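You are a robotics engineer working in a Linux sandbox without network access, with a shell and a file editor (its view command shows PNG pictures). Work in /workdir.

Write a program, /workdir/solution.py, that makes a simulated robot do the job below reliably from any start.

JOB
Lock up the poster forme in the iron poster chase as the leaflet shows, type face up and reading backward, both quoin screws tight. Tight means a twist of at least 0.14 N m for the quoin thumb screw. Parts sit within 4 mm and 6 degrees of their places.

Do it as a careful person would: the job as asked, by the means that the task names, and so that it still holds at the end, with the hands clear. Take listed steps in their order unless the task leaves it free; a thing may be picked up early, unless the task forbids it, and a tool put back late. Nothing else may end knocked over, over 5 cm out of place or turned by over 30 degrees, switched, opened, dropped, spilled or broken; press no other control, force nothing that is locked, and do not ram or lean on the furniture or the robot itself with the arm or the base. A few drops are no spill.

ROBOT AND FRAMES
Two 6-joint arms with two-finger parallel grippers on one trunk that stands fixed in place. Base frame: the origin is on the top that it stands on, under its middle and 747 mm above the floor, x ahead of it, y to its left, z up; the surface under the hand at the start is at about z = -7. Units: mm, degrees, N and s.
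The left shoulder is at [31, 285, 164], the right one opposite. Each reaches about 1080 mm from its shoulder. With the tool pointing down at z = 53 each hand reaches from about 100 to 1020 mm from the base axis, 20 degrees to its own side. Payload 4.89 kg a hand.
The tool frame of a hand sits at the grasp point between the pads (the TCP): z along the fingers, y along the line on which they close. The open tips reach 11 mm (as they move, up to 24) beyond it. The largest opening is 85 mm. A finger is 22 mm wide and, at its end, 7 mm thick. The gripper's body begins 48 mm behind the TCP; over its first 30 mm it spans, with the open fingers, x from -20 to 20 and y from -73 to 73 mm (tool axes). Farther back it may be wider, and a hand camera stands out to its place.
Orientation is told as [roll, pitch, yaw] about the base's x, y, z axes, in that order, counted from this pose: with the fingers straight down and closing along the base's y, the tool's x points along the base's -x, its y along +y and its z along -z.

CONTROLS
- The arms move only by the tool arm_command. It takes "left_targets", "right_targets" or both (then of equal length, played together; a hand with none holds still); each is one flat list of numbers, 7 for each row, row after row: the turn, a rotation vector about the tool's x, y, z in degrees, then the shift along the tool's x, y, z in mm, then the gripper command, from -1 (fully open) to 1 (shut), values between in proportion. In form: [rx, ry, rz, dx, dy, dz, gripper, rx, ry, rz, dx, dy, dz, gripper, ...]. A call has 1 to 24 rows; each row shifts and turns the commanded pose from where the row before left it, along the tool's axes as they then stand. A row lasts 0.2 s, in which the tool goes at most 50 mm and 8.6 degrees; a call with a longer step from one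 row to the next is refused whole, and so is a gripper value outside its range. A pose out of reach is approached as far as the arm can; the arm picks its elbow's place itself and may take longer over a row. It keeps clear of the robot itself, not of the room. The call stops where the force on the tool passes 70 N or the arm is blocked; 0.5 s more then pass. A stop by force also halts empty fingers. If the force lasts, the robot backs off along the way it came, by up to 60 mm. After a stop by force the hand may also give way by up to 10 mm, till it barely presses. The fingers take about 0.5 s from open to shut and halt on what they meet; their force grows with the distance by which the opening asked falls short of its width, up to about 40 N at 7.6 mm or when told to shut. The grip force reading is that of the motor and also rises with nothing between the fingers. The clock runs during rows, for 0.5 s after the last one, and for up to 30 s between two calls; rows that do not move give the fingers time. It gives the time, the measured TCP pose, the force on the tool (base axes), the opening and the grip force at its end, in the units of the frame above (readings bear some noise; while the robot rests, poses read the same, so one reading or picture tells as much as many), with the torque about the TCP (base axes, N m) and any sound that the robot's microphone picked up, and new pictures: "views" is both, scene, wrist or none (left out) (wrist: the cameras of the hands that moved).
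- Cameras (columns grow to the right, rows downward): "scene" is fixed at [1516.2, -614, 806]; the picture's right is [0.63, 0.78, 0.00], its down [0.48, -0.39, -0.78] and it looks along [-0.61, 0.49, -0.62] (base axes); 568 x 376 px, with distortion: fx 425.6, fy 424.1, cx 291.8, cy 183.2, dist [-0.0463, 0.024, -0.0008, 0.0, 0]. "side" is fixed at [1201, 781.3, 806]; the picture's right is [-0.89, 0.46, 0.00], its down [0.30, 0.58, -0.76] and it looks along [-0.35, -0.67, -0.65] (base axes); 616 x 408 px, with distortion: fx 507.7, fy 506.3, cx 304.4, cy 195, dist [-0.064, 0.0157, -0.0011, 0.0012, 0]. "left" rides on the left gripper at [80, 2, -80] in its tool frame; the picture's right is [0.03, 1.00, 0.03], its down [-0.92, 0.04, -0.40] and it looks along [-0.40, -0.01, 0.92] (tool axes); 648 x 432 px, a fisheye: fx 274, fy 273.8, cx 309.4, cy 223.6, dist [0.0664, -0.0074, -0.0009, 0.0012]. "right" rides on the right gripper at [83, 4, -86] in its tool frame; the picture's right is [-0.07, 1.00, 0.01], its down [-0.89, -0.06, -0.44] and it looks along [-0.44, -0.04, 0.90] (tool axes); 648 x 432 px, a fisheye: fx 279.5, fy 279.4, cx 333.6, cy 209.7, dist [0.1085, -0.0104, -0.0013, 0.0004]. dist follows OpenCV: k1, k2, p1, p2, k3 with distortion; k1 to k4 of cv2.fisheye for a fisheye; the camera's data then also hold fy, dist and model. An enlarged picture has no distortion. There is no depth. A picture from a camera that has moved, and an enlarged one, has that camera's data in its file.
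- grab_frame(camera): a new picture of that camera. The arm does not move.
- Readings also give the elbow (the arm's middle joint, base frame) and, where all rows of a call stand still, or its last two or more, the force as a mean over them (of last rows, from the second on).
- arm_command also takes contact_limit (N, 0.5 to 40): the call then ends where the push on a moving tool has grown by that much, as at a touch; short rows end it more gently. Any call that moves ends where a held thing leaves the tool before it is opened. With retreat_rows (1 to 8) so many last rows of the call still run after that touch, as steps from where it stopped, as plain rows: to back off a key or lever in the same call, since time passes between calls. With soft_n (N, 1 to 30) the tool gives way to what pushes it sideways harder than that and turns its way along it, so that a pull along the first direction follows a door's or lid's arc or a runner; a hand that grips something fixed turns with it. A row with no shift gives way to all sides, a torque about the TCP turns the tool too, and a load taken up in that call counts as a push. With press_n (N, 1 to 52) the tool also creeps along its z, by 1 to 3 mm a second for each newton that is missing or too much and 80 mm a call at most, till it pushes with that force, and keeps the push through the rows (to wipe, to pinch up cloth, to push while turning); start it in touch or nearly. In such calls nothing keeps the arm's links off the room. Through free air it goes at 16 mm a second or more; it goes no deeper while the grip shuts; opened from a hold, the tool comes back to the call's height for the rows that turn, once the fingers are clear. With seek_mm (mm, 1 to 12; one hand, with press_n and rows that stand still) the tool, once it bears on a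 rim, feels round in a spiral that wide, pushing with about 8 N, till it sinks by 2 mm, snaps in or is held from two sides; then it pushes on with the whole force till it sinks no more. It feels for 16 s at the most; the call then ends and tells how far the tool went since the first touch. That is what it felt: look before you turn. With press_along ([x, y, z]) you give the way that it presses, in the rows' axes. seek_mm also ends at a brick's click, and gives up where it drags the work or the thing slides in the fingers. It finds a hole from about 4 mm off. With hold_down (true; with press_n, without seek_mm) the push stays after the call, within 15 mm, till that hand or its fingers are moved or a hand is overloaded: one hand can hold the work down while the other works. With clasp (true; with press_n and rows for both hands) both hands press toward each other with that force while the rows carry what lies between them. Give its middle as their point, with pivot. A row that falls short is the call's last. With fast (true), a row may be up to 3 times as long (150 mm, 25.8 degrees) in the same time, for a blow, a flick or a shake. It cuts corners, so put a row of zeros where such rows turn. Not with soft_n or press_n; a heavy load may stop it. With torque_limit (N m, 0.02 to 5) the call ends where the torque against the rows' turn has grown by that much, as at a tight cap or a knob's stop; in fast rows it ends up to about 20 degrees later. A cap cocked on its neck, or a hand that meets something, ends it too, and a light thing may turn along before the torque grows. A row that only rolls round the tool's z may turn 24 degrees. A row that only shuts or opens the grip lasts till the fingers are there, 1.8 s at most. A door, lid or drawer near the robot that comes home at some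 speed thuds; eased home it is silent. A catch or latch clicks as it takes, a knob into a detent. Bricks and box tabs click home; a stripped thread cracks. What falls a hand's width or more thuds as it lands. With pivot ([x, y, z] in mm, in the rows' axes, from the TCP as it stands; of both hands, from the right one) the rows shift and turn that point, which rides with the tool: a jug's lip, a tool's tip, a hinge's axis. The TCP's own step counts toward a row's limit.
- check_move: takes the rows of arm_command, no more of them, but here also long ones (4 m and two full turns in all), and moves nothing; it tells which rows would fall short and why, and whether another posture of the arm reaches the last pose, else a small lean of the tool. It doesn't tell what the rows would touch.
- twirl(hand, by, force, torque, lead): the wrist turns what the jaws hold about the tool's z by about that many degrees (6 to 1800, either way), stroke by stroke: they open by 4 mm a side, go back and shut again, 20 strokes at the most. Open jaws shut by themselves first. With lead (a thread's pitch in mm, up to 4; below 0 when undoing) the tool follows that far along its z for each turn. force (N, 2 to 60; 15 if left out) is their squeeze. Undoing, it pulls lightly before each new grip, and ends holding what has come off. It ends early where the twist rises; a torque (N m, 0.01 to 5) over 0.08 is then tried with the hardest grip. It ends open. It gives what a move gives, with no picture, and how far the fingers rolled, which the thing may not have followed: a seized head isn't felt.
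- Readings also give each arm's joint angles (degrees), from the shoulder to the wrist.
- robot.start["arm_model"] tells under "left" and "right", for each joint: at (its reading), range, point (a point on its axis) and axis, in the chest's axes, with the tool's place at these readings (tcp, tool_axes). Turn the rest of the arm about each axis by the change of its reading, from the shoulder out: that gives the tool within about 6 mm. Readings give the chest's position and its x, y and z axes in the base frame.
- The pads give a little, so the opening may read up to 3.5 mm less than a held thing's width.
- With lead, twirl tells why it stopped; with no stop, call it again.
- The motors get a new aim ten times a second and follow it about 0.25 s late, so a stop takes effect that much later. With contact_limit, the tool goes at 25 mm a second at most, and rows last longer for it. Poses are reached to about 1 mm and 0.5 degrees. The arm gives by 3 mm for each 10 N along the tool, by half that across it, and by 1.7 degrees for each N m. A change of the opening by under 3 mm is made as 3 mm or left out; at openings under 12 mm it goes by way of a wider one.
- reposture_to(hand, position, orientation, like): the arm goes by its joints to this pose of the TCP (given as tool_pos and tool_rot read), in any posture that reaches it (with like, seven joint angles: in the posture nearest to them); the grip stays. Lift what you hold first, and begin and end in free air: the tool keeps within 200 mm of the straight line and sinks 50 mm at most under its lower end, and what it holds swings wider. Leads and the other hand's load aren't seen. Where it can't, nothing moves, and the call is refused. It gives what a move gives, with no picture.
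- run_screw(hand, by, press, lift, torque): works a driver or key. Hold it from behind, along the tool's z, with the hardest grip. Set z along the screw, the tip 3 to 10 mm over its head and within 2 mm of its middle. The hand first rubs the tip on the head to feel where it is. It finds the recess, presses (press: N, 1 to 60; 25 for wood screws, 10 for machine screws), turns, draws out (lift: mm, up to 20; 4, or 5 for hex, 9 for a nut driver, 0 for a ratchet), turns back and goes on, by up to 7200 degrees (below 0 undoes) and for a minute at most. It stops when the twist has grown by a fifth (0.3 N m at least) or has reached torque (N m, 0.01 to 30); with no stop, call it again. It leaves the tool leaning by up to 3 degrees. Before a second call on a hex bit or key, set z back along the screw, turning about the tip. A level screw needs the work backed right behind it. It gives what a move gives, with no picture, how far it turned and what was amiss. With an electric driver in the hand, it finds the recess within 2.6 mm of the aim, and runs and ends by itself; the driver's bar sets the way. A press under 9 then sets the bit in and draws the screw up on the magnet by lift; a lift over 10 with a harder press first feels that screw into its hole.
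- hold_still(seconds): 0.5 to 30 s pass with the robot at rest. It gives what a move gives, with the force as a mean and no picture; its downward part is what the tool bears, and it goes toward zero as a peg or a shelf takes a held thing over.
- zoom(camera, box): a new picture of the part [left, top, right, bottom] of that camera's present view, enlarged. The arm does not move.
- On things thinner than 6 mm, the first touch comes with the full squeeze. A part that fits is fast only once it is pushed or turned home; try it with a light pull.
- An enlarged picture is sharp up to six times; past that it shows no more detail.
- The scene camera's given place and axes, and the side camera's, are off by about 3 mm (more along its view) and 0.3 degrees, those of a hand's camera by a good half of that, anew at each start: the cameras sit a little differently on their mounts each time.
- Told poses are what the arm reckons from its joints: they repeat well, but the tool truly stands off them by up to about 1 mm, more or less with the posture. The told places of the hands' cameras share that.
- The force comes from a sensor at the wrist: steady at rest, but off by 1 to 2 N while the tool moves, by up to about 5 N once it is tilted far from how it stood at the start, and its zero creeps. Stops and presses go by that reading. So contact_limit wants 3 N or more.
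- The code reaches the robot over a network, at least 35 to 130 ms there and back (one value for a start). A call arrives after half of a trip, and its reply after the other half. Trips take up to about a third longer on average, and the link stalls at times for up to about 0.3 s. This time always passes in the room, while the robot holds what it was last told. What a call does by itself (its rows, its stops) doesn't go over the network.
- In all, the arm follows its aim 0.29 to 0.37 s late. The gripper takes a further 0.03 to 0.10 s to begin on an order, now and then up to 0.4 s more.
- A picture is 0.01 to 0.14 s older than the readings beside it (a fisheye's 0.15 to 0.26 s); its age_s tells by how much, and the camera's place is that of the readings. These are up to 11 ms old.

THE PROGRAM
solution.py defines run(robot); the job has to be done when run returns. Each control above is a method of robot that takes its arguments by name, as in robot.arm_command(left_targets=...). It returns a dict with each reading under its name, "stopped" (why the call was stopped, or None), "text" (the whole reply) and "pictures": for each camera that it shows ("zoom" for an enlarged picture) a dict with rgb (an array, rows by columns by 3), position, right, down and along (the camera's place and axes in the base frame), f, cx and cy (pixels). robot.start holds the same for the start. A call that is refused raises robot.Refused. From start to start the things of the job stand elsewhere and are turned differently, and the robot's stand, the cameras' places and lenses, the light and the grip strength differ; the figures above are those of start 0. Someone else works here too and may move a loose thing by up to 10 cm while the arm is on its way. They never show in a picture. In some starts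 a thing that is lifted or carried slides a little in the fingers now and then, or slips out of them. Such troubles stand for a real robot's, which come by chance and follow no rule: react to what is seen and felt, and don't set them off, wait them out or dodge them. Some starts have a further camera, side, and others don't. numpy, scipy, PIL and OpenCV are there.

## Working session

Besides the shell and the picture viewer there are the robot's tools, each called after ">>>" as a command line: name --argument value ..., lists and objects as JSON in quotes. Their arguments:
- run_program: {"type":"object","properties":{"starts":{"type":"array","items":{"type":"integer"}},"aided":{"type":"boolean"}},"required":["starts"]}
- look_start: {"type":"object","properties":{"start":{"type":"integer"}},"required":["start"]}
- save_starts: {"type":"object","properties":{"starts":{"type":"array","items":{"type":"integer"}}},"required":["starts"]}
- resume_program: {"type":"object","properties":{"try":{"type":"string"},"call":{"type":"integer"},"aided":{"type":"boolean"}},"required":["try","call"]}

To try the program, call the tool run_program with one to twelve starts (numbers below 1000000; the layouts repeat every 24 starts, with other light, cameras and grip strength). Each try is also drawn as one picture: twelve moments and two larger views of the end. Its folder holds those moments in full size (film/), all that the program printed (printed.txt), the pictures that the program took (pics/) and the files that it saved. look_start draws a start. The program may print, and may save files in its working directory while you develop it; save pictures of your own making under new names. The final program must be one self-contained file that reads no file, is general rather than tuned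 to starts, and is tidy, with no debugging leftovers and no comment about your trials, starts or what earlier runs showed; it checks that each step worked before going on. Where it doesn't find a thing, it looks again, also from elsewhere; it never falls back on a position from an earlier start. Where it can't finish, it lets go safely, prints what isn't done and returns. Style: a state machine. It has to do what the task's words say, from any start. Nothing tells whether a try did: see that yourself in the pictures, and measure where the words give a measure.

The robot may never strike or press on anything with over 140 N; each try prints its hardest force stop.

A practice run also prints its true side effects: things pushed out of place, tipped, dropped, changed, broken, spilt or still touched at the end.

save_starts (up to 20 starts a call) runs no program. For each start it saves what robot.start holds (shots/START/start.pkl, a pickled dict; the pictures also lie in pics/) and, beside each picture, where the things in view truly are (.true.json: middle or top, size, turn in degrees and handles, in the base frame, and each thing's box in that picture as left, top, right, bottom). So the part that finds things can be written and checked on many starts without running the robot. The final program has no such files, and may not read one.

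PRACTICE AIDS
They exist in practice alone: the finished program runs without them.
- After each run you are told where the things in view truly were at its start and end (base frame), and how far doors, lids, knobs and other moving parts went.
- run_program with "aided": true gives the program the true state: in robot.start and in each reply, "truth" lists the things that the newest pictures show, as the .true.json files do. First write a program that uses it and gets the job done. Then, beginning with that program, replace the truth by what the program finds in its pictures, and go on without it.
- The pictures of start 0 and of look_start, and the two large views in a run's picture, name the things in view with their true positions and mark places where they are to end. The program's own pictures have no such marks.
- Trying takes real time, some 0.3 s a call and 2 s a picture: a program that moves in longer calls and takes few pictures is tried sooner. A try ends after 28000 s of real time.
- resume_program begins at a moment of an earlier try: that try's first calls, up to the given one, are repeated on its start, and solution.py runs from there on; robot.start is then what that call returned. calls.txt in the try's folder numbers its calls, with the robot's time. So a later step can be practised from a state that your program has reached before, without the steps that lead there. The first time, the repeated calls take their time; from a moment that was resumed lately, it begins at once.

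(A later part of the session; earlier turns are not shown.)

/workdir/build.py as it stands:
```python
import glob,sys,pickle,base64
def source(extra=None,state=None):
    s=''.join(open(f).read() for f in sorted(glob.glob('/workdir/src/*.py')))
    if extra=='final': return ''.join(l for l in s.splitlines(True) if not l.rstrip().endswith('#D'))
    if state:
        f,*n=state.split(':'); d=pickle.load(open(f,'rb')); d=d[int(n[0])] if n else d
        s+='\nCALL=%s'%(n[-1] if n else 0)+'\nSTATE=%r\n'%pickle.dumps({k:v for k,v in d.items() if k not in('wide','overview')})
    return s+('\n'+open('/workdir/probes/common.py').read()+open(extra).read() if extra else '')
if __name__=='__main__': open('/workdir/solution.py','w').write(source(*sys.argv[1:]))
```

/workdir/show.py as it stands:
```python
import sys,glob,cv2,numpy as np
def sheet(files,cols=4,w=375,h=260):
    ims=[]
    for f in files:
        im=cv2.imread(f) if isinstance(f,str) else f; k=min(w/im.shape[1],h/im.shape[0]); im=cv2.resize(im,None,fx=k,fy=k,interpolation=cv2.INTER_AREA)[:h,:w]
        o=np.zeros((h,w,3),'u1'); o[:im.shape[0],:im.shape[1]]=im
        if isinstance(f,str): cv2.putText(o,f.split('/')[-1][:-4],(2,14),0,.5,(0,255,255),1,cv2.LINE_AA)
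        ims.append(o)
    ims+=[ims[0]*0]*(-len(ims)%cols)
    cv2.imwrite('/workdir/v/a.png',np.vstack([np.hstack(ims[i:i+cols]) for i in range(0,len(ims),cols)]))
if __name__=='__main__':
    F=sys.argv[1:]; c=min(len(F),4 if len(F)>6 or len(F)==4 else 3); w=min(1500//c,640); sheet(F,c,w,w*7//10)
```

```bash
cd /workdir && cat src/60_grasps.py
```

```text
# ----------------------------------------------------------------------------
# Choosing grasps, and where to put a part down to take it anew
# ----------------------------------------------------------------------------
HOVER, PAD_DEPTH, SHALLOW = 40.0, 9.0, 6.5
FINGER_GAPS = (16, 17.5, 19, 21)
STANDOFF = 60.0  # from where a hand comes in to take a part over
MARGIN, LEAST_MARGIN = 6.0, 2.5  # the room that an arm keeps round it: as a rule, and where there is no other way
DETOUR = 300.0  # the cost of putting a part down and taking it anew


@dataclass(eq=False)
class Grasp:
    """The tool's pose in a part's frame when the jaws are shut on it."""
    pose: np.ndarray
    width: float
    cost: float
    lean: tuple = (0, 0, 0)

    @property
    def squared(self):
        """The grasp once the jaws have turned the part square to them."""
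        pads = shift(Z * (tip_reach(self.width) - PAD_DEPTH))
        return Grasp(self.pose @ pads @ turn(self.lean) @ inverse(pads), self.width, self.cost)

    def suits(self, rest):
        """Whether the gripper stays clear of the ground when the part rests so."""
        tool = rest @ self.squared.pose
        balls = placed_balls(tool[None], hand_balls(self.width))[0]
        return (balls[:, 2] - balls[:, 3]).min() > 10 and carry(tool, tip_corners(self.width))[:, 2].min() > 1.5


def bite(width, tip, tilt=0.0, flip=0.0):
    """The tool over the origin, closing along y, with its lowest corner at the height `tip`."""
    angle = np.radians(abs(tilt))
    height = tip + PAD_DEPTH * np.cos(angle) + FINGER_WIDTH / 2 * np.sin(angle)
    return shift(Z * height) @ turn(Y * tilt) @ turn(Z * flip) @ DOWN @ shift(Z * (PAD_DEPTH - tip_reach(width)))


def head_grasps(part, yaws, tilts):
    """Grasps across a screw's head; the tilts count from its axis."""
    width, middle = part.shape.size[0], part.shape.solids[0].pose[:3, 3]
    jaws = DOWN @ shift(Z * (3.5 - tip_reach(width)))
    return [Grasp(flat(*middle, yaw) @ turn(Y * tilt) @ turn(Z * flip) @ jaws, width, abs(tilt))
            for yaw, tilt, flip in itertools.product(yaws, tilts, (0, 180))]


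def tip_corners(opening):
    return np.vstack([box.points(1e3) for box in fingers(opening)[::2]])


def screw_grasps(part, rest):
    """The grasps across a screw's head that come from above, raised where the tips would touch the bench."""
    grasps = []
    for grasp in head_grasps(part, range(0, 180, 15), range(-180, 180, 10)):
        tool = rest @ grasp.pose
        if abs(tool[2, 1]) < 0.3 and tool[2, 2] < -0.45:
            rise = max(2.5 - carry(tool, tip_corners(grasp.width + 8))[:, 2].min(), 0)
            cost = 100 * (1 + tool[2, 2] + abs(tool[2, 1])) + 4 * rise
            grasps.append(Grasp(inverse(rest) @ shift(Z * rise) @ tool, grasp.width, cost))
    return grasps


def carrying_grasps(part, rest):
    """The ways to take a part squarely when it lies on one of its faces."""
    if part.kind == "screw":
        return screw_grasps(part, rest)
    box, grasps = part.boxes(np.eye(4))[0], []
    size, middle = np.abs(rest[:3, :3] @ (2 * box.half)), carry(rest, box.pose[:3, 3])
    tips = [2.5, 6.0]
    for yaw in (0, 90):
        length, width = size[1::-1] if yaw == 90 else size[:2]
        endwise = abs(toward(yaw + 90) @ rest[:3, 2]) > 0.5
        if width > 60:
            continue
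        offsets = np.array([0, -1, 1]) * min(length / 3.5, 8)
        if length > 60:
            offsets = np.linspace(-1, 1, 7) * (length / 2 - 10)
        for offset, tilt, flip, tip in itertools.product(offsets, range(-55, 56, 11), (0, 180), tips):
            if not (endwise and part.kind == "quoin" and abs(offset) < 25):
                pose = inverse(rest) @ flat(*middle[:2], 0, yaw) @ shift(X * offset) @ bite(width, tip, tilt, flip)
                grasps.append(Grasp(pose, width, abs(tilt) / 2 + abs(offset) + 8 * (tip - tips[0])))
    return grasps


def leaning_grasps(part, rest):
    """Grasps whose jaws come down a little askew, for a narrow part that no hand can take squarely."""
    grasps = []
    for grasp, angle in itertools.product(carrying_grasps(part, rest)[::2], (-12, -6, 6, 12)):
        if grasp.width < 22 and part.kind != "screw":
            tool, pads = rest @ grasp.pose, shift(Z * (tip_reach(grasp.width) - PAD_DEPTH))
            lean = angle * np.cross(tool[:3, 1], Z) @ tool[:3, :3]
            rise = np.radians(abs(angle)) * (grasp.width / 2 + 11)
            pose = inverse(rest) @ shift(Z * rise) @ tool @ pads @ turn(-lean) @ inverse(pads)
            grasps.append(Grasp(pose, grasp.width, grasp.cost + 4 * abs(angle), lean))
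    return grasps


def passing_holds(part, rest, arms):
    """A sample of the ways to take a part on one face that also let it stand upright."""
    grasps = [grasp for grasp in carrying_grasps(part, rest) if grasp.suits(rest) and grasp.suits(part.rests()[0])]
    return thinned(sorted(((grasp.cost, arm, grasp, None) for grasp in grasps for arm in arms), key=first), 30)


@dataclass
class Setting:
    """How a part goes into the chase: the grasps that suit, and the poses at which it is let go."""
    grasps: list
    poses: list
    nudges: tuple = ((0, 0),)  # shifts to try in turn if it doesn't go down
    slid: bool = False
    drop: float = 0.0

    @staticmethod
    def of(part, bench, gap):
        """Most parts are slid along their row in the jaws, a gap for a finger off, to be pushed across it later.

        The last two sticks have no such room and are let go just over it; a quoin is held by its boss.
        """
        (_, width, height), scale = 2 * part.shape.solids[0].half, bench.scale
        tilts, offsets, yaws, spins, tip = (0, -9, 9, -18, 18, -27, 27), (0, -12, 12), (0,), (0, 180), 2.5
        nudges, slid, drop, start = ((0, 0), (2.5, 0), (6, 0)), True, 0.0, [2.5, -gap, 0]
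        if part.kind in GLYPHS:
            offsets, spins = (0, -5, 5), (0, 180) if part.kind == "I" else (0,)
        elif part.kind == "quoin":
            width, tip, slid, start = 2 * scale * BOSS_RADIUS, height + 1.2, False, 0 * X
            tilts, offsets, yaws = (0, -6, 6), (0,), (0, 90)
            nudges = ((0, 0), (0, -0.9), (0, 0.9), (-1, 0), (1, 0))
        elif part.kind == "screw":
            grasps = head_grasps(part, range(0, 180, 30), (0, -15, 15, -30, 30, -45, 45, -55, 55))
            return Setting(grasps, [part.place @ turn(Z * spin) for spin in range(0, 360, 20)])
        elif part in map(first, bench.locks()):
            tip, slid = height - SHALLOW, False
            drop = scale * TYPE_HIGH + 1.2 - tip
            nudges, start = ((0, 0), (0, -2)), [3.5, -3, drop] if part.kind == "beech stick" else [0, -5.5, drop]
        grasps = [Grasp(turn(Z * yaw) @ shift(X * offset) @ bite(width, tip, tilt, flip), width,
                        abs(tilt) + abs(offset) + yaw / 6)
                  for yaw, offset, tilt, flip in itertools.product(yaws, offsets, tilts, (0, 180))]
        return Setting(grasps, [part.place @ flat(*start, spin) for spin in spins], nudges, slid, drop)


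@dataclass
class Move:
    """One hand takes a part to a pose: its place, given a setting, or else a stage. With no goal it keeps it.

    Given an onward move, the goal is in the air, where the other hand takes the part over.
    """
    arm: Arm
    part: Part
    grasp: Grasp
    goal: np.ndarray
    cost: float = 0.0
    setting: Setting = None
    onward: "Move" = None


class Planner:
    def __init__(self, rig):
        self.rig, self.bench = rig, rig.bench
        self.margin = MARGIN
        self.reached = {}
        self.failed = []  # poses of the tool at which a part could not be taken
        self.blocked = []  # boxes where a part could not be put down

    def in_reach(self, part, pose=None):
        """Whether a hand could take the part, where it lies or at a pose, if no other part were in the way."""
        pose = part.pose if pose is None else pose
        key = part.kind, pose.tobytes()
        if key not in self.reached:
            rest = Part(part.kind, part.shape, pose).rest
            grasps = carrying_grasps(part, rest) + leaning_grasps(part, rest)
            self.reached[key] = any(self.costs(arm, part, [pose], grasps, 8, 8, self.bench.parts).min() < np.inf
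                                    for arm in self.rig.arms)
        return self.reached[key]

    def costs(self, arm, part, poses, grasps, spare=6.0, margin=6.0, without=()):
        """For each pose of the part and each grasp, how awkward it is; infinite where it can't be."""
        space, table = self.rig.space(arm, [part, *without]), np.full((len(poses), len(grasps)), np.inf)
        for width in {grasp.width for grasp in grasps}:
            which = [index for index, grasp in enumerate(grasps) if grasp.width == width]
            tools = (np.array(poses)[:, None] @ np.array([grasps[index].pose for index in which])).reshape(-1, 4, 4)
            postures, costs = arm.linkage.postures(tools), np.full(len(tools), np.inf)
            room = space.arm_room(postures, width + 16)
            free = room > margin
            room[free] = np.minimum(room[free], space.arm_room(postures[free] + [0, 0, HOVER, 0, 0, 0], width + 35))
            free = room > margin
            if free.any():
                space.floor -= 10
                tips = space.tip_room(tools[free], [*fingers(width), *fingers(width + spare)])
                space.floor += 10
                lowest = tools[free, 2] @ np.insert(tip_corners(width), 3, 1, 1).T
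                tips[lowest.min(1) < space.floor + 1.5] = 0
                strain = 2 * np.maximum(18 - room[free], 0) + 3 * np.maximum(5 - tips, 0)
                costs[free] = np.where(tips > 0.2, strain + awkwardness(postures[free]), np.inf)
            failures = sum(norm(((tools - tool) * [60, 60, 60, 1]).reshape(-1, 16)) < 25 for tool in self.failed)
            table[:, which] = np.where(failures < 2, costs + 60 * failures, np.inf).reshape(len(poses), -1)
        return table + [grasp.cost for grasp in grasps]

    def holds(self, part, poses, grasps, spare=6.0, margin=None):
        """Each way to hold the part at one of the poses, as cost, arm, grasp and pose, the best first."""
        found = []
        for arm in self.rig.arms:
            table = self.costs(arm, part, poses, grasps, spare, margin or self.margin)
            found += [(column.min(), arm, grasp, poses[column.argmin()])
                      for grasp, column in zip(grasps, table.T) if column.min() < np.inf]
        return sorted(found, key=first)

    def first_holds(self, part):
        """The ways to take a part where it lies."""
        return (self.holds(part, [part.pose], carrying_grasps(part, part.rest))
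                or self.holds(part, [part.pose], leaning_grasps(part, part.rest)))

    def best_holds(self, part, poses, holds, margin):
        """For each pose, the least cost among the holds, and which hold has it."""
        table = np.full((len(poses), len(holds)), np.inf)
        for arm in self.rig.arms:
            which = [index for index, hold in enumerate(holds) if hold[1] is arm]
            if which and len(poses):
                grasps = [holds[index][2].squared for index in which]
                table[:, which] = self.costs(arm, part, poses, grasps, 14, margin)
        table += [hold[0] for hold in holds]
        return table.min(1), table.argmin(1)

    def stages(self, part, rest, shun):
        """Free poses on the bench or in the chase for a part on one face, in batches, those on its way first."""
        bench = self.bench
        spots = carry(bench.chase, lattice(np.arange(-520, 521, 26), np.arange(-260, 201, 26), [0]).reshape(-1, 3))
        spots[:, 2] = bench.ground(spots)
        yaws = heading(bench.chase[:, 0]) + np.arange(0, 360, 15)
        poses = flats(*spots.T, yaws[:, None]).reshape(-1, 4, 4) @ rest
        levels, hull = poses[:, 2, 3] - rest[2, 3], part.shape.hull
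        cores = placed_balls(poses, np.insert(Box(hull.pose, hull.half * 0.6).points(25), 3, 0, 1))[..., :3]
        free = (bench.supports(cores) & (np.abs(bench.ground(cores) - levels[:, None]) < 1)).all(1)
        for level in set(np.rint(levels[free])):
            on_it = free & (np.rint(levels) == level)
            low = [box for box in bench.low([part]) if box.points(1e4)[:, 2].max() > level + 1.5]
            space = Space(None, [TRUNK, *BASES, *bench.tall(), *shun, *self.blocked[-3:]], low, level - 30, None)
            free[on_it] = space.tip_room(poses[on_it], [hull], 14) > 9
        poses = poses[free]
        detour = norm(poses[:, :3, 3] - part.middle) + 1.3 * norm(poses[:, :3, 3] - part.place[:3, 3])
        detour += 60 * np.random.default_rng().random(len(poses)) + 8 * levels[free]
        return np.array_split(poses[np.argsort(detour)], len(poses) // 200 + 1)

    def stage(self, part, rest, starts, onward=(), cost=0.0, shun=()):
        """The move that takes a part by one of the first holds to a stage where one of the onward ones suits."""
        starts = thinned([start for start in starts if start[2].suits(rest)], 30)
        for margin, batch in itertools.product((10, self.margin), self.stages(part, rest, shun) if starts else ()):
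            there, which = self.best_holds(part, batch, starts, margin)
            batch, there, which = (values[there < np.inf] for values in (batch, there, which))
            total = there + (self.best_holds(part, batch, onward, margin)[0] if onward else 0)
            if (total < np.inf).any():
                _, arm, grasp, _ = starts[which[total.argmin()]]
                return Move(arm, part, grasp, batch[total.argmin()], cost + total.min())
        return None

    def move_toward(self, part, ends, setting=None):
        """The first move on a part's way into one of the holds; None if no hand can take it."""
        grasps = list(dict.fromkeys(end[2] for end in ends if abs((part.pose @ end[2].pose)[2, 1]) < 0.05))
        starts = {start[1:3]: start[0] for start in self.holds(part, [part.pose], grasps)}
        direct = [Move(arm, part, grasp, goal, cost + starts[arm, grasp], setting)
                  for cost, arm, grasp, goal in ends if (arm, grasp) in starts]
        if direct:
            return min(direct, key=lambda move: move.cost)
        starts = self.first_holds(part)
        if not starts:
            return None
        upright, *others = part.rests()
        arms = {end[1] for end in ends}
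        plans = [(upright, thinned(ends, 12))]
        if setting or arms.isdisjoint(start[1] for start in starts):
            plans += [(upright, passing_holds(part, upright, arms))]
        if setting:
            plans += [(upright, []), *((rest, passing_holds(part, rest, self.rig.arms)) for rest in others)]
        moves = (self.stage(part, rest, starts, onward, DETOUR * count)
                 for count, (rest, onward) in enumerate(plans, 1) if onward or rest is upright)
        move = next(filter(None, moves), None)
        if move is None or (move.cost > 3 * DETOUR and self.margin < MARGIN):
            return self.hand_over(part, starts, ends, setting) or move
        return move

    def meeting(self, part, grasps):
        """A low pose in the air at which both arms can hold a part, each by its grasp; None if there is none."""
        (right, left), bench = self.rig.arms, self.bench
        hands = [placed_balls(grasp.pose[None], hand_balls(grasp.width + 20)) for grasp in grasps.values()]
        across = (grasps[left].pose - grasps[right].pose)[:3, 3]
        if norm(across) < 50 or gaps(hands[0], hands[1][0]) < 30:
            return None
        up = -unit(grasps[left].pose[:3, 2] + grasps[right].pose[:3, 2])
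        ahead, frame = unit(np.cross(across, up)), np.eye(4)
        frame[:3, :3] = [ahead, np.cross(up, ahead), up]
        spots = lattice(range(400, 1001, 50), (-140, -70, 0, 70, 140), bench.top + np.arange(110, 400, 45))
        turns = lattice((0, -20, 20), (0, -20, -40), (0, -35, 35)).reshape(-1, 3)
        spots, ways = spots.reshape(-1, 3), np.array([turn(vector) @ frame for vector in turns])
        poses = (flats(*spots.T, 0)[:, None] @ ways).reshape(-1, 4, 4)
        costs = np.add.outer(spots[:, 2] + 200 * ~bench.supports(spots) + 50 * bench.in_chase(spots), norm(turns))
        poses = poses[np.argsort(costs.ravel())]
        for (arm, grasp), back in itertools.product(grasps.items(), (0, STANDOFF)):
            space, tools = self.rig.space(arm, [part]), poses @ grasp.pose @ shift(Z * -back)
            free = space.arm_room(arm.linkage.postures(tools), grasp.width + 20) > 20
            poses = poses[free & (space.tip_room(poses, [part.shape.hull.grown(20)], 30) > 25)]
        for pose in poses:
            balls = [arm.balls(arm.linkage.postures(pose @ grasp.pose)[0]) for arm, grasp in grasps.items()]
            if gaps(balls[0][None], balls[1]) > 25:
                return pose
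        return None

    def hand_over(self, part, starts, ends, setting):
        """The move that passes a long part to the other hand, for one of the holds or else to lay it down upright."""
        if part.kind not in RAKES:
            return None
        onward = [Move(arm, part, grasp, goal, cost, setting) for cost, arm, grasp, goal in thinned(ends, 12)]
        if part.rest[2, 2] < 0.9:
            onward += [Move(arm, part, grasp, None, cost + DETOUR)
                       for cost, arm, grasp, _ in passing_holds(part, part.rests()[0], self.rig.arms)]
        pairs = itertools.product(thinned(starts, 30), onward)
        for (cost, arm, grasp, _), move in sorted(pairs, key=lambda pair: pair[0][0] + pair[1].cost):
            pose = None if arm is move.arm else self.meeting(part, {arm: grasp.squared, move.arm: move.grasp})
            if pose is not None:
                return Move(arm, part, grasp, pose, cost + move.cost + 2 * DETOUR, onward=move)
        return None

    def lay_down(self, arm):
        """A move that frees a hand of what it holds, level or else one end first; None if there is none."""
        part = arm.held
        held = [(0.0, arm, Grasp(inverse(arm.hold), arm.gripped, 0.0), None)]
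        ways = [rest @ turn(pitch * arm.hold[1, :3]) for pitch in (0, 8, -8, 18, -18, 35, -35) for rest in part.rests()]
        ways = [shift(Z * -carry(way, part.shape.edges)[..., 2].min()) @ way for way in ways]
        moves = (self.stage(part, shift(Z * height) @ way, held, shun=shun)
                 for way in ways for height in (0, 4, 8) for shun in ([self.bench.plate], []))
        return next(filter(None, moves), None)

    def clear_away(self, part, shun=()):
        """A move that takes a part to the open bench, off the boxes to shun; None if there is none."""
        holds = self.first_holds(part)
        return self.stage(part, part.rest, holds, shun=[self.bench.plate, *shun]) if holds else None

    def make_room(self, part):
        """A move that takes the nearest of the loose parts round this one away, or None."""
        moves = (self.clear_away(other, [part.hull.grown(130)]) for other in self.bench.crowding(part))
        return next(filter(None, moves), None)

    def next_move(self, part):
        """The move that brings a part nearer to its place, or None if no hand can take it."""
        for setting in (Setting.of(part, self.bench, gap) for gap in FINGER_GAPS):
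            ends = self.holds(part, setting.poses, setting.grasps, 3.5)
            if ends:
                break
        else:
            raise Setback(f"no hand can get the {part.kind} to its place")
        if part.kind != "screw" or part.pose[2, 2] > -0.9:
            return self.move_toward(part, ends, setting)
        for _ in range(12):  # a screw on its head can be tipped to any side
            part.pose = part.pose @ turn(Z * 150)
            move = self.move_toward(part, ends, setting)
            if move:
                return move
        return None

    def turning_hold(self, screw, pose):
        """The arm and the grasp with which a screw can be run down to this pose, as nearly along it as can be."""
        for margin, tilt in ((2, 0), (2, 2), (2, 4), (-4, 4)):
            holds = self.holds(screw, [pose], head_grasps(screw, range(0, 180, 15), {-tilt, tilt}), margin=margin)
            if holds:
                return holds[0][1:3]
        raise Setback("no hand can get over the screw", 7)

    def push_styles(self, part):
        """The ways to hold the fingers against a part, as the tool's pose, the opening and a cost."""
        wall, height = self.bench.scale * LOW, 2 * part.shape.solids[0].half[2]
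        styles = [(90, opening, tip, cost) for opening in (0, 32) for tip, cost in ((2.5, 10), (wall - 3.2, 20))]
        if height > wall + 3.2:
            styles += [(90, 0, wall + 1.2, 25), (90, 32, wall + 1.2, 25), (0, 0, wall + 1.2, 38)]
        if part.kind not in GLYPHS:  # the fingers' flat sides push low down, so that a narrow part doesn't tip
            styles += [(0, 50, 2, -20), (0, 16, 2, -12), (25, 0, 2, -8), (-25, 0, 2, -8), (0, 50, wall - 3.2, 20)]
        return [(turn(Z * yaw) @ bite(opening, tip, tilt, flip), opening, cost + opening / 20 + abs(tilt))
                for (yaw, opening, tip, cost), tilt, flip in itertools.product(styles, range(-24, 25, 8), (0, 180))]

    def push(self, part, way):
        """The best way to push a part in the chase home, as arm, first pose, opening and stroke; None if none."""
        body, offers = part.shape.solids[0].at(part.pose), []
        frame = flat(*body.pose[:2, 3], self.bench.chase[2, 3], heading(way))
        outline, heights = carry(inverse(frame), body.points(2)), (part.shape.size[2], 2 * body.half[2])
        depth, breadth, _ = np.abs(frame.T @ part.place)[:3, :3] @ body.half
        home = carry(inverse(frame), part.place[:3, 3])[0] - depth
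        for aside in breadth * np.array([0, -0.3, 0.3, -0.65, 0.65]):
            for style, opening, cost in self.push_styles(part):
                points = carry(style, np.vstack([box.points(2) for box in fingers(opening)]))
                front, low_front = (points[points[:, 2] < height, 0].max() for height in heights)
                touching = points[(points[:, 2] < heights[1]) & (points[:, 0] > low_front - 1), 1]
                if np.abs(touching - touching.mean() + aside).min() > breadth - 3:
                    continue
                pose = shift(Y * (aside - touching.mean())) @ style
                back = outline[np.abs(outline[:, 1] - aside) < np.ptp(points[:, 1]) / 2 + 3, 0].min()
                poses = np.array([frame @ shift(X * (x - front - 2)) @ pose for x in np.linspace(back, home, 3)])
                for arm in self.rig.arms:
                    space = self.rig.space(arm, [part])
                    room = space.arm_room(arm.linkage.postures([*poses, shift(Z * HOVER) @ poses[0]]), 60).min()
                    if room > 5 and space.tip_room(poses, fingers(opening)).min() > 0.8:
                        strain = cost + 2 * max(15 - room, 0) + 2 * (front - low_front)
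                        strain += norm((arm.linkage.postures(poses)[0] - arm.posture) * EFFORT) / 50
                        offers.append((strain, arm, poses[0], opening, home - back + 2 + front - low_front))
            if offers:
                return min(offers, key=first)[1:]
        return None

    def drag(self, part, way):
        """How to draw a part along with the finger tips on its top, as arm, pose and stroke; None if none."""
        spot, offers = part.middle + 2 * way + Z * np.ptp(part.hull.points(1e3)[:, 2]) / 2, []
        for arm, tilt, flip, length in itertools.product(self.rig.arms, range(-24, 25, 8), (0, 180), (12, 7, 3)):
            pose = flat(*spot, heading(way) + 90) @ bite(0, 0, tilt, flip)
            space, poses = self.rig.space(arm, [part]), [pose, shift(way * length) @ pose, shift(Z * HOVER) @ pose]
            room = space.arm_room(arm.linkage.postures(poses), 60).min()
            if room > 5 and space.tip_room(poses, fingers(0)).min() > 0:
                offers.append((abs(tilt) - length, arm, pose, way * length))
        return min(offers, key=first)[1:] if offers else None

    def drag_clear(self, part, attempt):
        """One of the drags that free a part in the chase from the walls and its neighbours; None if there is none."""
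        chase, outline = self.bench.chase, part.hull.points(10)
        beside = [box for box in self.bench.low([part]) if box.pose[2, 3] > chase[2, 3]]
        ways = sorted((chase[:3, :3] @ toward(yaw) for yaw in range(0, 360, 45)),
                      key=lambda way: sum(np.exp(-box.distance(outline + 12 * way) / 6).sum() for box in beside))
        return next(filter(None, (self.drag(part, way) for way in np.roll(ways[:4], -attempt, 0))), None)


def spread_out(total, count):
    """Indices of the first few entries of a ranked list, and of a sample of the rest."""
    return np.unique(np.minimum(np.arange(count) + np.linspace(0, 1, count) ** 3 * max(total - count, 0), total - 1)
                     .astype(int))


def thinned(holds, count):
    """A sample of each arm's ranked holds."""
    kept = []
    for arm in dict.fromkeys(hold[1] for hold in holds):
        own = [hold for hold in holds if hold[1] is arm]
        kept += [own[index] for index in spread_out(len(own), count)]
    return kept
```

```bash
cd /workdir && cat r.sh off.py sb.sh; source r.sh; r 042_start244 140 300 | cut -c1-200 | head -150
```

```text
r () 
{ 
    echo "=== $1";
    awk -v a=$2 -v z=$3 '/^\[/{n=substr($1,2)+0} n>=a&&n<=z' runs/$1/log.txt | grep -v "see [A-Z] \|lead\|leant" | cut -c1-120
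}
from dev import *
import build,time,sys,os; exec(build.source())
SC=dict(zip(range(24),[1.035,1.046,1.026,0.985,1.053,0.961,0.968,0.946,0.961,0.922,1.063,0.972,1.026,0.998,0.993,0.979,0.956,1.058,0.937,0.979,0.972,0.922,0.946,1.015]))
def unpack(d):
    v=View({**d['picture'],'rgb':cv2.imdecode(d['picture']['rgb'],1)},[Box(*b) for b in d['screens']]); v.tool=d['tool']
    if 'pose' in d: v.pose=d['pose']
    return v
GS=[0,1,2,4,5,7,9,10,12,16,17,20,21]
def gathered(s): return {k:[unpack(d) for d in L] for k,L in pickle.load(open(glob.glob(f'/workdir/runs/01[45]_start{s}/views.pkl')[0],'rb')).items()}
def f(x,n=2): return ' '.join(f'{v:.{n}f}' for v in np.ravel(x))
def corrected(s):
    G=gathered(s); T,k,H=pickle.load(open('/workdir/ch.pkl','rb'))[s]; d=start(s)
    M={h:inverse(G[h][0].tool)@G[h][0].told for h in H}
    for L in G.values():
        for v in L:
            if v.tool is not None:
                h=min(M,key=lambda h:np.abs(M[h]-inverse(v.tool)@v.told).sum()); v.arm=h
                v.pose=shift(-H[h][1])@v.tool@H[h][0]@inverse(v.tool)@v.told
    return G,T,k,T[2,3]-12*k
def kind_of(n): return n[-1].upper() if 'letter' in n else {'beech furniture stick':'beech stick','brass rule':'rule','red side stick':'side stick','steel quoin':'quoin','quoin thumb screw':'screw'}[n]
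def tpose(t,top): return flat(*t['centre'][:2],top,t['yaw'])
def cards_of(s): return [Box(*b) for c in pickle.load(open('/workdir/cards.pkl','rb'))[s] for b in c if c[1][0][1,3]>-400 and c[1][0][0,3]<900]
class Fake:
    class Refused(Exception): pass
    def __init__(s,d): s.start=d
def world(s,d=None):
    d=d or pickle.load(open('/workdir/worlds.pkl','rb'))[s]; job=Job(Fake(start(LAY[s%24]))); b=job.bench
    b.chase,b.scale=d['chase'],d['scale']; b.cards=[Shape([Box(*x) for x in s],e) for s,e in d['cards']]
    b.cards=b.cards[:2]; b.lay_out()
    for p,(k,q) in zip(b.parts,d['parts']): p.pose=q
    b.extent=d.get('extent',b.extent); b.note_extent()
    for p,h,q,s in zip(b.parts,d.get('home',[]),d.get('places',[]),d.get('seen',[])): p.home,p.place,p.last_seen=h,q,s
    return job
def dumps(run,want=lambda d:True):
    o=open(glob.glob(f'/workdir/runs/{run}*/dump.pkl')[0],'rb'); L=[]
    while True:
        try: d=pickle.load(o)
        except EOFError: return
        if want(d): yield (d[0],d[1],unpack(d[2]),*d[3:])
def snap(run,n=None):
    S=pickle.load(open(glob.glob(f'/workdir/runs/{run}*/S.pkl')[0],'rb')); return S[max(k for k in S if k<=(n or 1e9))]
def reachmap(job,arm,pts,tilts=(0,15,30,45,-25)):
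    sp=job.rig.space(arm); sp.low=[]; ok=np.zeros(len(pts),bool); az=heading(pts-arm.linkage.shoulder)
    F=np.array([flat(*p,a) for p,a in zip(pts,az)])
    for t in tilts: ok|=sp.arm_room(arm.linkage.postures(F@bite(30,2.5,-t)),50)>6
    return ok
def plot(job,mark=(),extra=(),S=2.6,reach=True):
    b=job.bench; px=lambda P:np.int32((np.array(P)[...,[1,0]]-[-780,250 if b.chase[0,3]>600 else -100])/S); im=np.full((int(950/S),int(1560/S),3),255,'u1')
    pts=lattice(np.arange(-100,1200,15.),np.arange(-780,780,15.),[b.top]).reshape(-1,3)
    for k,a in enumerate(job.rig.arms*reach):
        for p in px(pts[reachmap(job,a,pts)]): im[max(p[1]-3,0):max(p[1]+3,0),max(p[0]-3,0):p[0]+3,2*k]=215
    def box(x,c): cv2.polylines(im,[cv2.convexHull(px(x.points(1e4)))],True,c,1,cv2.LINE_AA)
    for x in b.fixtures()+b.tall(): box(x,(120,120,120))
    for p in b.lying():
        c=(0,0,255) if p in mark else (0,0,0); box(p.hull,c); cv2.putText(im,p.kind[:2] if len(p.kind)>1 else p.kind,tuple(px(p.middle)+[-4,4]),0,.35,c,1)
    for x,c in extra: box(x,c)
    return im
for d in runs/$1*; do echo "== $d"; awk '/^\[/{n=$1} /Setback|!!/{ if ($0 !~ /fingers rolled|first touch/) {s=$0; sub(/^ +/,"",s); sub(/Setback: the /,"",s); sub(/; the commanded.*/,"",s); if (s==p) c++; else {if (c) printf " x%d", c+1; printf "%s%s %s", (p?"\n":""), n, substr(s,1,150); c=0}; p=s}} END{if (c) printf " x%d", c+1; print ""}' $d/log.txt; done
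=== 042_start244
[154] RECOVER N t 262.9
  hold -2.6 -0.6 -6.5 r -0.7 -0.4 0.0 0.47 0.40 0.49
  lowered 20.4 off -0.1 0.1 20.4 F -0.4 -0.9 -0.1
Setback: something is in the way of the letter N.
[162] RECOVER N t 273.3
  hold 0.8 -0.9 1.2 r -0.6 0.5 -0.3 0.52 0.45 0.47
  lowered 14.9 off 0.0 -0.1 14.9 F 0.0 -1.4 0.3
Setback: something is in the way of the letter N.
[170] RECOVER N t 283.1
  hold 1.6 0.7 -0.3 r 0.5 -0.7 0.9 0.49 0.45 0.45
  lowered 15.3 off 0.2 -0.2 15.3 F 1.3 2.7 0.7
Setback: something is in the way of the letter N.
[178] RECOVER N t 295.3
  hold -5.0 0.6 -6.1 r -0.3 -0.4 -0.6 0.51 0.45 0.56
  lowered 22.6 off -0.3 -0.1 22.6 F 0.3 -0.4 -0.1
Setback: something is in the way of the letter N.
[186] RECOVER N t 306.9
  hold 6.5 -0.3 1.4 r 0.3 -0.3 0.3 0.24 0.22 0.24
  lowered 4.0 off 3.9 -0.2 1.1 F 0.8 0.3 -2.9
[197] PLAN N t 323.2
  N right 403 29 stage
Setback: the letter N is not where it was.
[201] RECOVER N t 332.3
[202] SEARCH N t 334.1
  found 664 -250 8 -33 0.00
[208] PLAN N t 343.3
  N right 1336 0 stage
  grip 24.5 24.4 45.1 err 0.3 -0.0 0.5 F 0.7 -0.2 0.7 lean 0
  hold -0.6 -0.9 0.4 r -0.4 -0.0 -1.0 0.65 0.53 0.39
  hold 0.0 0.3 0.2 r -0.1 0.1 -0.3 0.66 0.55 0.55
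  lowered -0.1 off 0.1 0.4 0.5 F 0.6 -0.5 0.2
[225] PLAN N t 371.8
  N right 404 29 stage
  grip 52.5 52.4 45.5 err 0.7 0.6 0.6 F 1.2 0.4 -2.3 lean 0
  hold -2.2 0.6 1.1 r 0.2 0.1 -0.0 0.76 0.69 0.69
  hold 0.9 0.8 -0.8 r 0.2 0.3 0.2 0.75 0.66 0.66
  lowered -0.1 off 0.3 0.2 -0.1 F 1.7 -0.1 -1.9
[247] PLAN N t 406.7
  N right 18 0 in
  grip 52.5 52.4 45.1 err -0.7 -0.7 0.3 F 0.3 -0.3 0.4 lean 0
  hold -0.4 0.7 0.0 r 0.3 1.2 -0.6 0.66 0.60 0.60
  hold -0.9 -0.2 -1.0 r 0.0 -0.8 -0.3 0.35 0.28 0.35
Setback: the letter N lies askew in the jaws.
[261] RECOVER N t 428.1
  hold -0.2 0.1 -1.5 r 0.1 -0.8 0.3 0.39 0.30 0.35
  lowered 13.7 off -0.2 0.5 13.7 F 1.0 0.2 0.8
Setback: something is in the way of the letter N.
[268] RECOVER N t 438.9
  hold 7.8 -1.1 5.0 r 0.1 0.3 0.1 0.34 0.26 0.38
  lowered 13.4 off 0.3 -0.1 13.4 F 0.1 0.2 0.2
Setback: something is in the way of the letter N.
[276] RECOVER N t 449.0
  hold 7.3 -1.0 4.9 r 0.1 0.4 0.2 0.35 0.27 0.42
  lowered 8.2 off -0.1 0.1 8.2 F -0.1 0.1 0.7
[288] PLAN N t 463.4
  N right 14 0 in
  grip 52.5 52.9 44.6 err 0.3 -0.0 -0.0 F 0.1 -0.4 0.9 lean 0
  hold -0.4 -0.2 0.5 r -0.0 1.1 -0.4 0.73 0.64 0.64
  hold 0.3 0.0 -0.7 r 0.2 0.2 0.3 0.73 0.66 0.66
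  lowered 0.7 off 0.9 -0.7 0.7 F 0.5 -0.2 0.6
  slid -0.8 -16.9 2.1 F 0.9 1.1 0.1
```

```bash
cd /workdir && cat src/30_views.py src/32_search.py; cat dv.py
```

```text
# ----------------------------------------------------------------------------
# Pictures, and fitting the edges of a shape to them
# ----------------------------------------------------------------------------
class View:
    """A picture with its camera; `screens` are boxes that stand in the way."""

    def __init__(self, picture, screens=()):
        self.picture = picture
        self.rgb = picture["rgb"].astype(np.float32)
        self.size = np.array(self.rgb.shape[1::-1])
        self.told = np.eye(4)
        self.told[:3] = np.column_stack([picture[key] for key in ("right", "down", "along", "position")])
        self.pose = self.told
        self.arm, self.tool = None, None
        self.screens = list(screens)

    @property
    def eye(self):
        return self.pose[:3, 3]

    def project(self, points):
        lens = self.picture
        x, y, z = np.moveaxis((points - self.eye) @ self.pose[:3, :3], -1, 0)
        if lens.get("model") == "fisheye":
            radius = np.hypot(x, y) + 1e-9
            angle = np.arctan2(radius, z)
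            stretch = angle * np.polyval([*lens["dist"][3::-1], 1], angle ** 2) / radius
            x, y = x * stretch, y * stretch
        else:
            x, y = x / np.maximum(z, 1e-3), y / np.maximum(z, 1e-3)
            if "dist" in lens:
                k1, k2, p1, p2 = lens["dist"][:4]
                square = np.minimum(x * x + y * y, 2)
                stretch = 1 + k1 * square + k2 * square ** 2
                x, y = (x * stretch + 2 * p1 * x * y + p2 * (square + 2 * x * x),
                        y * stretch + 2 * p2 * x * y + p1 * (square + 2 * y * y))
        return np.stack([lens["cx"] + lens["f"] * x, lens["cy"] + lens.get("fy", lens["f"]) * y], -1)

    def frames(self, points, border=3):
        pixels = self.project(points)
        return ((pixels > border) & (pixels < self.size - 1 - border)).all(-1)

    def sees(self, points, screens=()):
        seen = self.frames(points)
        for box in (*self.screens, *screens):
            seen &= ~box.hides(self.eye, points)
        return seen

    def colours(self, pixels):
        grid = np.clip(pixels, -1e4, 1e4).astype(np.float32).reshape(len(pixels), -1, 2)
        found = cv2.remap(self.rgb, grid, None, cv2.INTER_LINEAR, borderMode=cv2.BORDER_REPLICATE)
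        return found.reshape(*pixels.shape[:-1], 3)


def edge_profiles(view, pixels, normals, reach):
    """How much of a sharp edge there is at each half pixel along each normal, from 0 to 1."""
    steps = np.arange(-2 * reach - 2, 2 * reach + 3) / 2
    lines = pixels[:, None] + normals[:, None] * steps[:, None]
    along = normals[:, None, ::-1] * [1, -1]
    colour = np.log(sum(view.colours(lines + k * along) for k in (-1, 0, 1)) / 3 + 40)
    change = colour[:, 4:] - colour[:, :-4]
    strength = norm(change - 0.8 * cv2.blur(change, (21, 1)))
    peak = cv2.dilate(strength, np.ones((1, 5), np.uint8)) + 1e-6
    return (strength / peak) ** 2 * peak ** 2 / (peak ** 2 + 0.08 ** 2) * (strength < 1.3 * norm(change))


def align(views, trace, tangents, spans, spreads=(), coarse=1.0):
    """Find the numbers for which the points `trace(numbers)` lie on the edges of the views.

    The first numbers are searched within their `spans`; further ones are only
    refined, from `coarse` pixels off, and held back by their `spreads`.
    Returns the numbers and each point's support.
    """
    scales = np.array([*spans, *spreads], float)
    numbers = np.zeros(len(scales))

    def pixels_at(values):
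        return [view.project(points) for view, points in zip(views, trace(values))]

    pixels = pixels_at(numbers)
    normals = [unit(view.project(points + 0.1 * along) - here)[:, ::-1] * [1, -1]
               for view, points, along, here in zip(views, trace(numbers), tangents, pixels)]
    slopes = np.column_stack([
        ((np.vstack(pixels_at(step)) - np.vstack(pixels)) * np.vstack(normals)).sum(1) / step.sum()
        for step in np.diag(scales / 100)])
    travel = np.abs(slopes[:, :len(spans)]) * spans
    reach = int(min(travel.sum(1).max(), 90) + 6 + 2 * coarse)
    profiles = np.vstack([edge_profiles(view, here, normal, reach)
                          for view, here, normal in zip(views, pixels, normals) if len(here)])
    offsets = np.arange(-2 * reach, 2 * reach + 1) / 2

    def read(table, moved):
        columns = np.clip(np.rint(2 * (moved + reach)), 0, 4 * reach).astype(np.int32)
        return table.ravel()[columns + np.arange(len(table), dtype=np.int32) * table.shape[1]]

    if len(spans):
        counts = np.clip(np.ceil(travel.max(0) / 1.5), 1, 10).astype(int)
        coarse = max(coarse, 0.5 * (travel.max(0) / counts).max())
        trials = lattice(*[np.linspace(-s, s, 2 * n + 1) for s, n in zip(spans, counts)])
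        trials = trials.reshape(-1, len(spans)).astype(np.float32)
        widened = cv2.dilate(profiles, np.ones((1, 2 * int(1.5 * coarse) + 1), np.uint8))
        widened = cv2.GaussianBlur(widened, (0, 1), coarse)
        some = slice(None, None, max(1, len(profiles) // 150))
        moved = trials @ slopes[some, :len(spans)].T.astype(np.float32)
        numbers[:len(spans)] = trials[read(widened[some], moved).sum(1).argmax()]
    for blur in np.geomspace(coarse, 0.7, 14):
        pull = profiles * np.exp(-0.5 * ((offsets - (slopes @ numbers)[:, None]) / blur) ** 2)
        mass = pull.sum(1) + 1e-9
        weighted = slopes.T * (mass / (mass + 1))
        numbers = np.linalg.solve(weighted @ slopes + np.diag(1 / scales ** 2), weighted @ (pull @ offsets / mass))
    return numbers, read(cv2.dilate(profiles, np.ones((1, 3), np.uint8)), slopes @ numbers)


def fit(views, shape, pose, spans, screens=(), **spreads):
    """Move the shape onto its edges in the views.

    `spans` tells how far to search for each of x, y, z, rx, ry, rz (the
    shape's own axes) and scale; those named as `spreads` only follow along.
    Returns the pose, the scale and the share of the edges in sight that the
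    pictures bear out, which is 0 if too few are in sight.
    """
    solids = [box.at(pose) for box in shape.solids]
    points, facings = carry(pose, shape.points), shape.facings @ pose[:3, :3].T
    seen = [view.sees(points, [*solids, *screens]) & ((facings * (view.eye - points)).sum(1) >= 0) for view in views]
    if np.sum(seen) < 30:
        return pose, 1.0, 0.0

    def placed(numbers):
        named = dict(zip([*spans, *spreads], numbers))
        x, y, z, rx, ry, rz, scale = (named.get(key, 0.0) for key in ("x", "y", "z", "rx", "ry", "rz", "scale"))
        return pose @ shift([x, y, z]) @ turn([rx, ry, rz]), 1 + scale

    def trace(numbers):
        moved, scale = placed(numbers)
        return [carry(moved, scale * shape.points[mask]) for mask in seen]

    tangents = [shape.tangents[mask] @ pose[:3, :3].T for mask in seen]
    numbers, support = align(views, trace, tangents, list(spans.values()), spreads.values())
    return *placed(numbers), support.sum() / (len(support) + 10)


class Chart:
    """The edges that some views show in a patch of the room, as seen from above."""
    BINS = 12

    def __init__(self, views, low, high, step):
        self.views, self.low, self.step = views, np.array(low[:2], float), step
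        self.cells = ((np.array(high[:2]) - self.low) // step).astype(int)
        self.levels = {}

    def points(self, z, split=1):
        grid = lattice(*[np.arange(split * count) / split for count in self.cells])
        return np.insert(self.low + self.step * grid, 2, z, -1)

    def blank(self, table, corners):
        cells = np.int32(np.rint((corners[:, :2] - self.low) / self.step))
        cv2.fillConvexPoly(table, cv2.convexHull(cells[:, ::-1]), 0)

    def outside(self, boxes):
        free = np.ones(self.cells, np.uint8)
        for box in boxes:
            self.blank(free, box.points(1e4))
        return free

    def edges(self, z):
        """For each direction, how clear an edge there is in each cell at this height, from 0 to 100."""
        if z not in self.levels:
            fine = self.points(z, 2)
            total, weight = np.full((self.BINS, *self.cells), 0.002, np.float32), np.full(self.cells, 0.01)
            for view in self.views:
                seen = view.sees(fine[::2, ::2])
                if seen.any():
                    j, i, columns, rows = cv2.boundingRect(seen.astype(np.uint8))
                    image = view.colours(view.project(fine[2 * i:2 * (i + rows), 2 * j:2 * (j + columns)]))
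                    total[:, i:i + rows, j:j + columns] += self.respond(image) * seen[i:i + rows, j:j + columns]
                    weight += seen
            self.levels[z] = (100 * total / weight).astype(np.int16)
        return self.levels[z]

    def respond(self, image):
        image = cv2.GaussianBlur(np.log(image + 40), (0, 0), 0.7)
        dx, dy = np.gradient(image, axis=(0, 1))
        xx, xy, yy = (np.einsum("ijk,ijk->ij", a, b) for a, b in ((dx, dx), (dx, dy), (dy, dy)))
        sharp = cv2.morphologyEx(np.sqrt(xx + yy), cv2.MORPH_TOPHAT, np.ones((7, 7), np.uint8))
        peak = cv2.dilate(sharp, np.ones((3, 3), np.uint8))
        clear = sharp * peak / (peak ** 2 + 0.03 ** 2)
        maps = []
        for cos, sin, _ in (toward(yaw).tolist() for yaw in np.arange(self.BINS) * 180 / self.BINS):
            share = (sin * sin * xx - 2 * sin * cos * xy + cos * cos * yy) / (xx + yy + 1e-9)
            near = cv2.dilate(clear * cv2.pow(share, 8), np.ones((3, 3), np.uint8))[::2, ::2]
            maps.append(near - 0.7 * cv2.blur(near, (15, 15)))
        return np.array(maps)

    def search(self, shape, z, count, period=360, allowed=True):
        """The likeliest poses of a shape that stands at this height."""
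        level = np.flatnonzero(np.abs(shape.tangents[:, 2]) < 0.75)[::3]
        points, directions = shape.points[level], heading(shape.tangents[level])
        rim = int(norm(points[:, :2]).max() / self.step) + 2
        heights = z + 4 * np.rint(points[:, 2] / 4)
        tables = {height: np.pad(self.edges(height), ((0, 0), (rim, rim), (rim, rim))) for height in set(heights)}
        best, yaws = np.zeros(self.cells, np.int16), np.zeros(self.cells, np.float32)
        for yaw in np.linspace(0, period, int(period * rim / 100) + 1, endpoint=False):
            cells = np.rint(carry(turn(Z * yaw), points)[:, :2] / self.step).astype(int) + rim
            bins = np.rint((directions + yaw) * self.BINS / 180).astype(int) % self.BINS
            score = np.zeros(self.cells, np.int16)
            for (i, j), height, which in zip(cells, heights, bins):
                score += tables[height][which, i:i + self.cells[0], j:j + self.cells[1]]
            yaws[score > best] = yaw
            best = np.maximum(best, score)
        best *= allowed
        poses = []
        while len(poses) < count and best.any():
            i, j = np.unravel_index(best.argmax(), best.shape)
            poses.append(flat(*(self.low + self.step * np.array([i, j])), z, yaws[i, j]))
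            self.blank(best, carry(poses[-1], np.clip(shape.hull.points(1e4), [-70, -15, 0], [70, 15, 0])))
            cv2.circle(best, (int(j), int(i)), 4, 0, -1)
        return poses


from off import *
import show
def dv(run,a,z,kinds=None,n=12,zoom=60,cols=6):
    b=world(int(run.split('start')[1]),snap(run)).bench; ims=[]
    for d in dumps(run):
        if not a<=d[1]<=z or kinds and d[3] not in kinds: continue
        sh=SHAPES[d[3]].scaled(b.scale); T=d[4]@d[5] if d[0]=='hold' else d[4]; v=d[2]
        uv=v.project(sh.hull.at(T).grown(zoom/3).points(1e3)); c=(uv.min(0)+uv.max(0))/2; h=np.ptp(uv,axis=0).max()/2; k=125/h
        im=draw(v,[(sh,T)],k); im=cv2.getRectSubPix(im,(250,250),tuple(map(float,c*k))); cv2.putText(im,f'{d[0]} {d[1]}',(2,14),0,.5,(0,255,255),1); ims.append(im)
    show.sheet(ims[:n],cols,250,250)
if __name__=='__main__': dv(sys.argv[1],int(sys.argv[2]),int(sys.argv[3]),sys.argv[4:])
```

```bash
cd /workdir && export OMP_NUM_THREADS=1 OPENBLAS_NUM_THREADS=1; python dv.py 042_start244 130 290 N; source r.sh; r 042_start244 120 154
```

```text
=== 042_start244
[127] PUSH T t 224.4
  pushed True open 0 17.7 17.7 F 1.2 0.1 0.2
[137] PLAN N t 240.3
  N right 371 16 stage
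  grip 52.5 52.9 45.0 err 0.2 -0.4 0.5 F -0.2 -1.2 0.3 lean 0
  hold -0.1 -0.4 -0.7 r 0.4 0.1 -0.3 0.70 0.58 0.58
  hold -0.5 -0.5 -0.2 r 0.7 -0.4 -2.5 0.49 0.42 0.45
  lowered 18.2 off -0.3 0.4 18.2 F -0.7 -1.5 -0.3
Setback: something is in the way of the letter N.
[154] RECOVER N t 262.9
  hold -2.6 -0.6 -6.5 r -0.7 -0.4 0.0 0.47 0.40 0.49
  lowered 20.4 off -0.1 0.1 20.4 F -0.4 -0.9 -0.1
Setback: something is in the way of the letter N.
```

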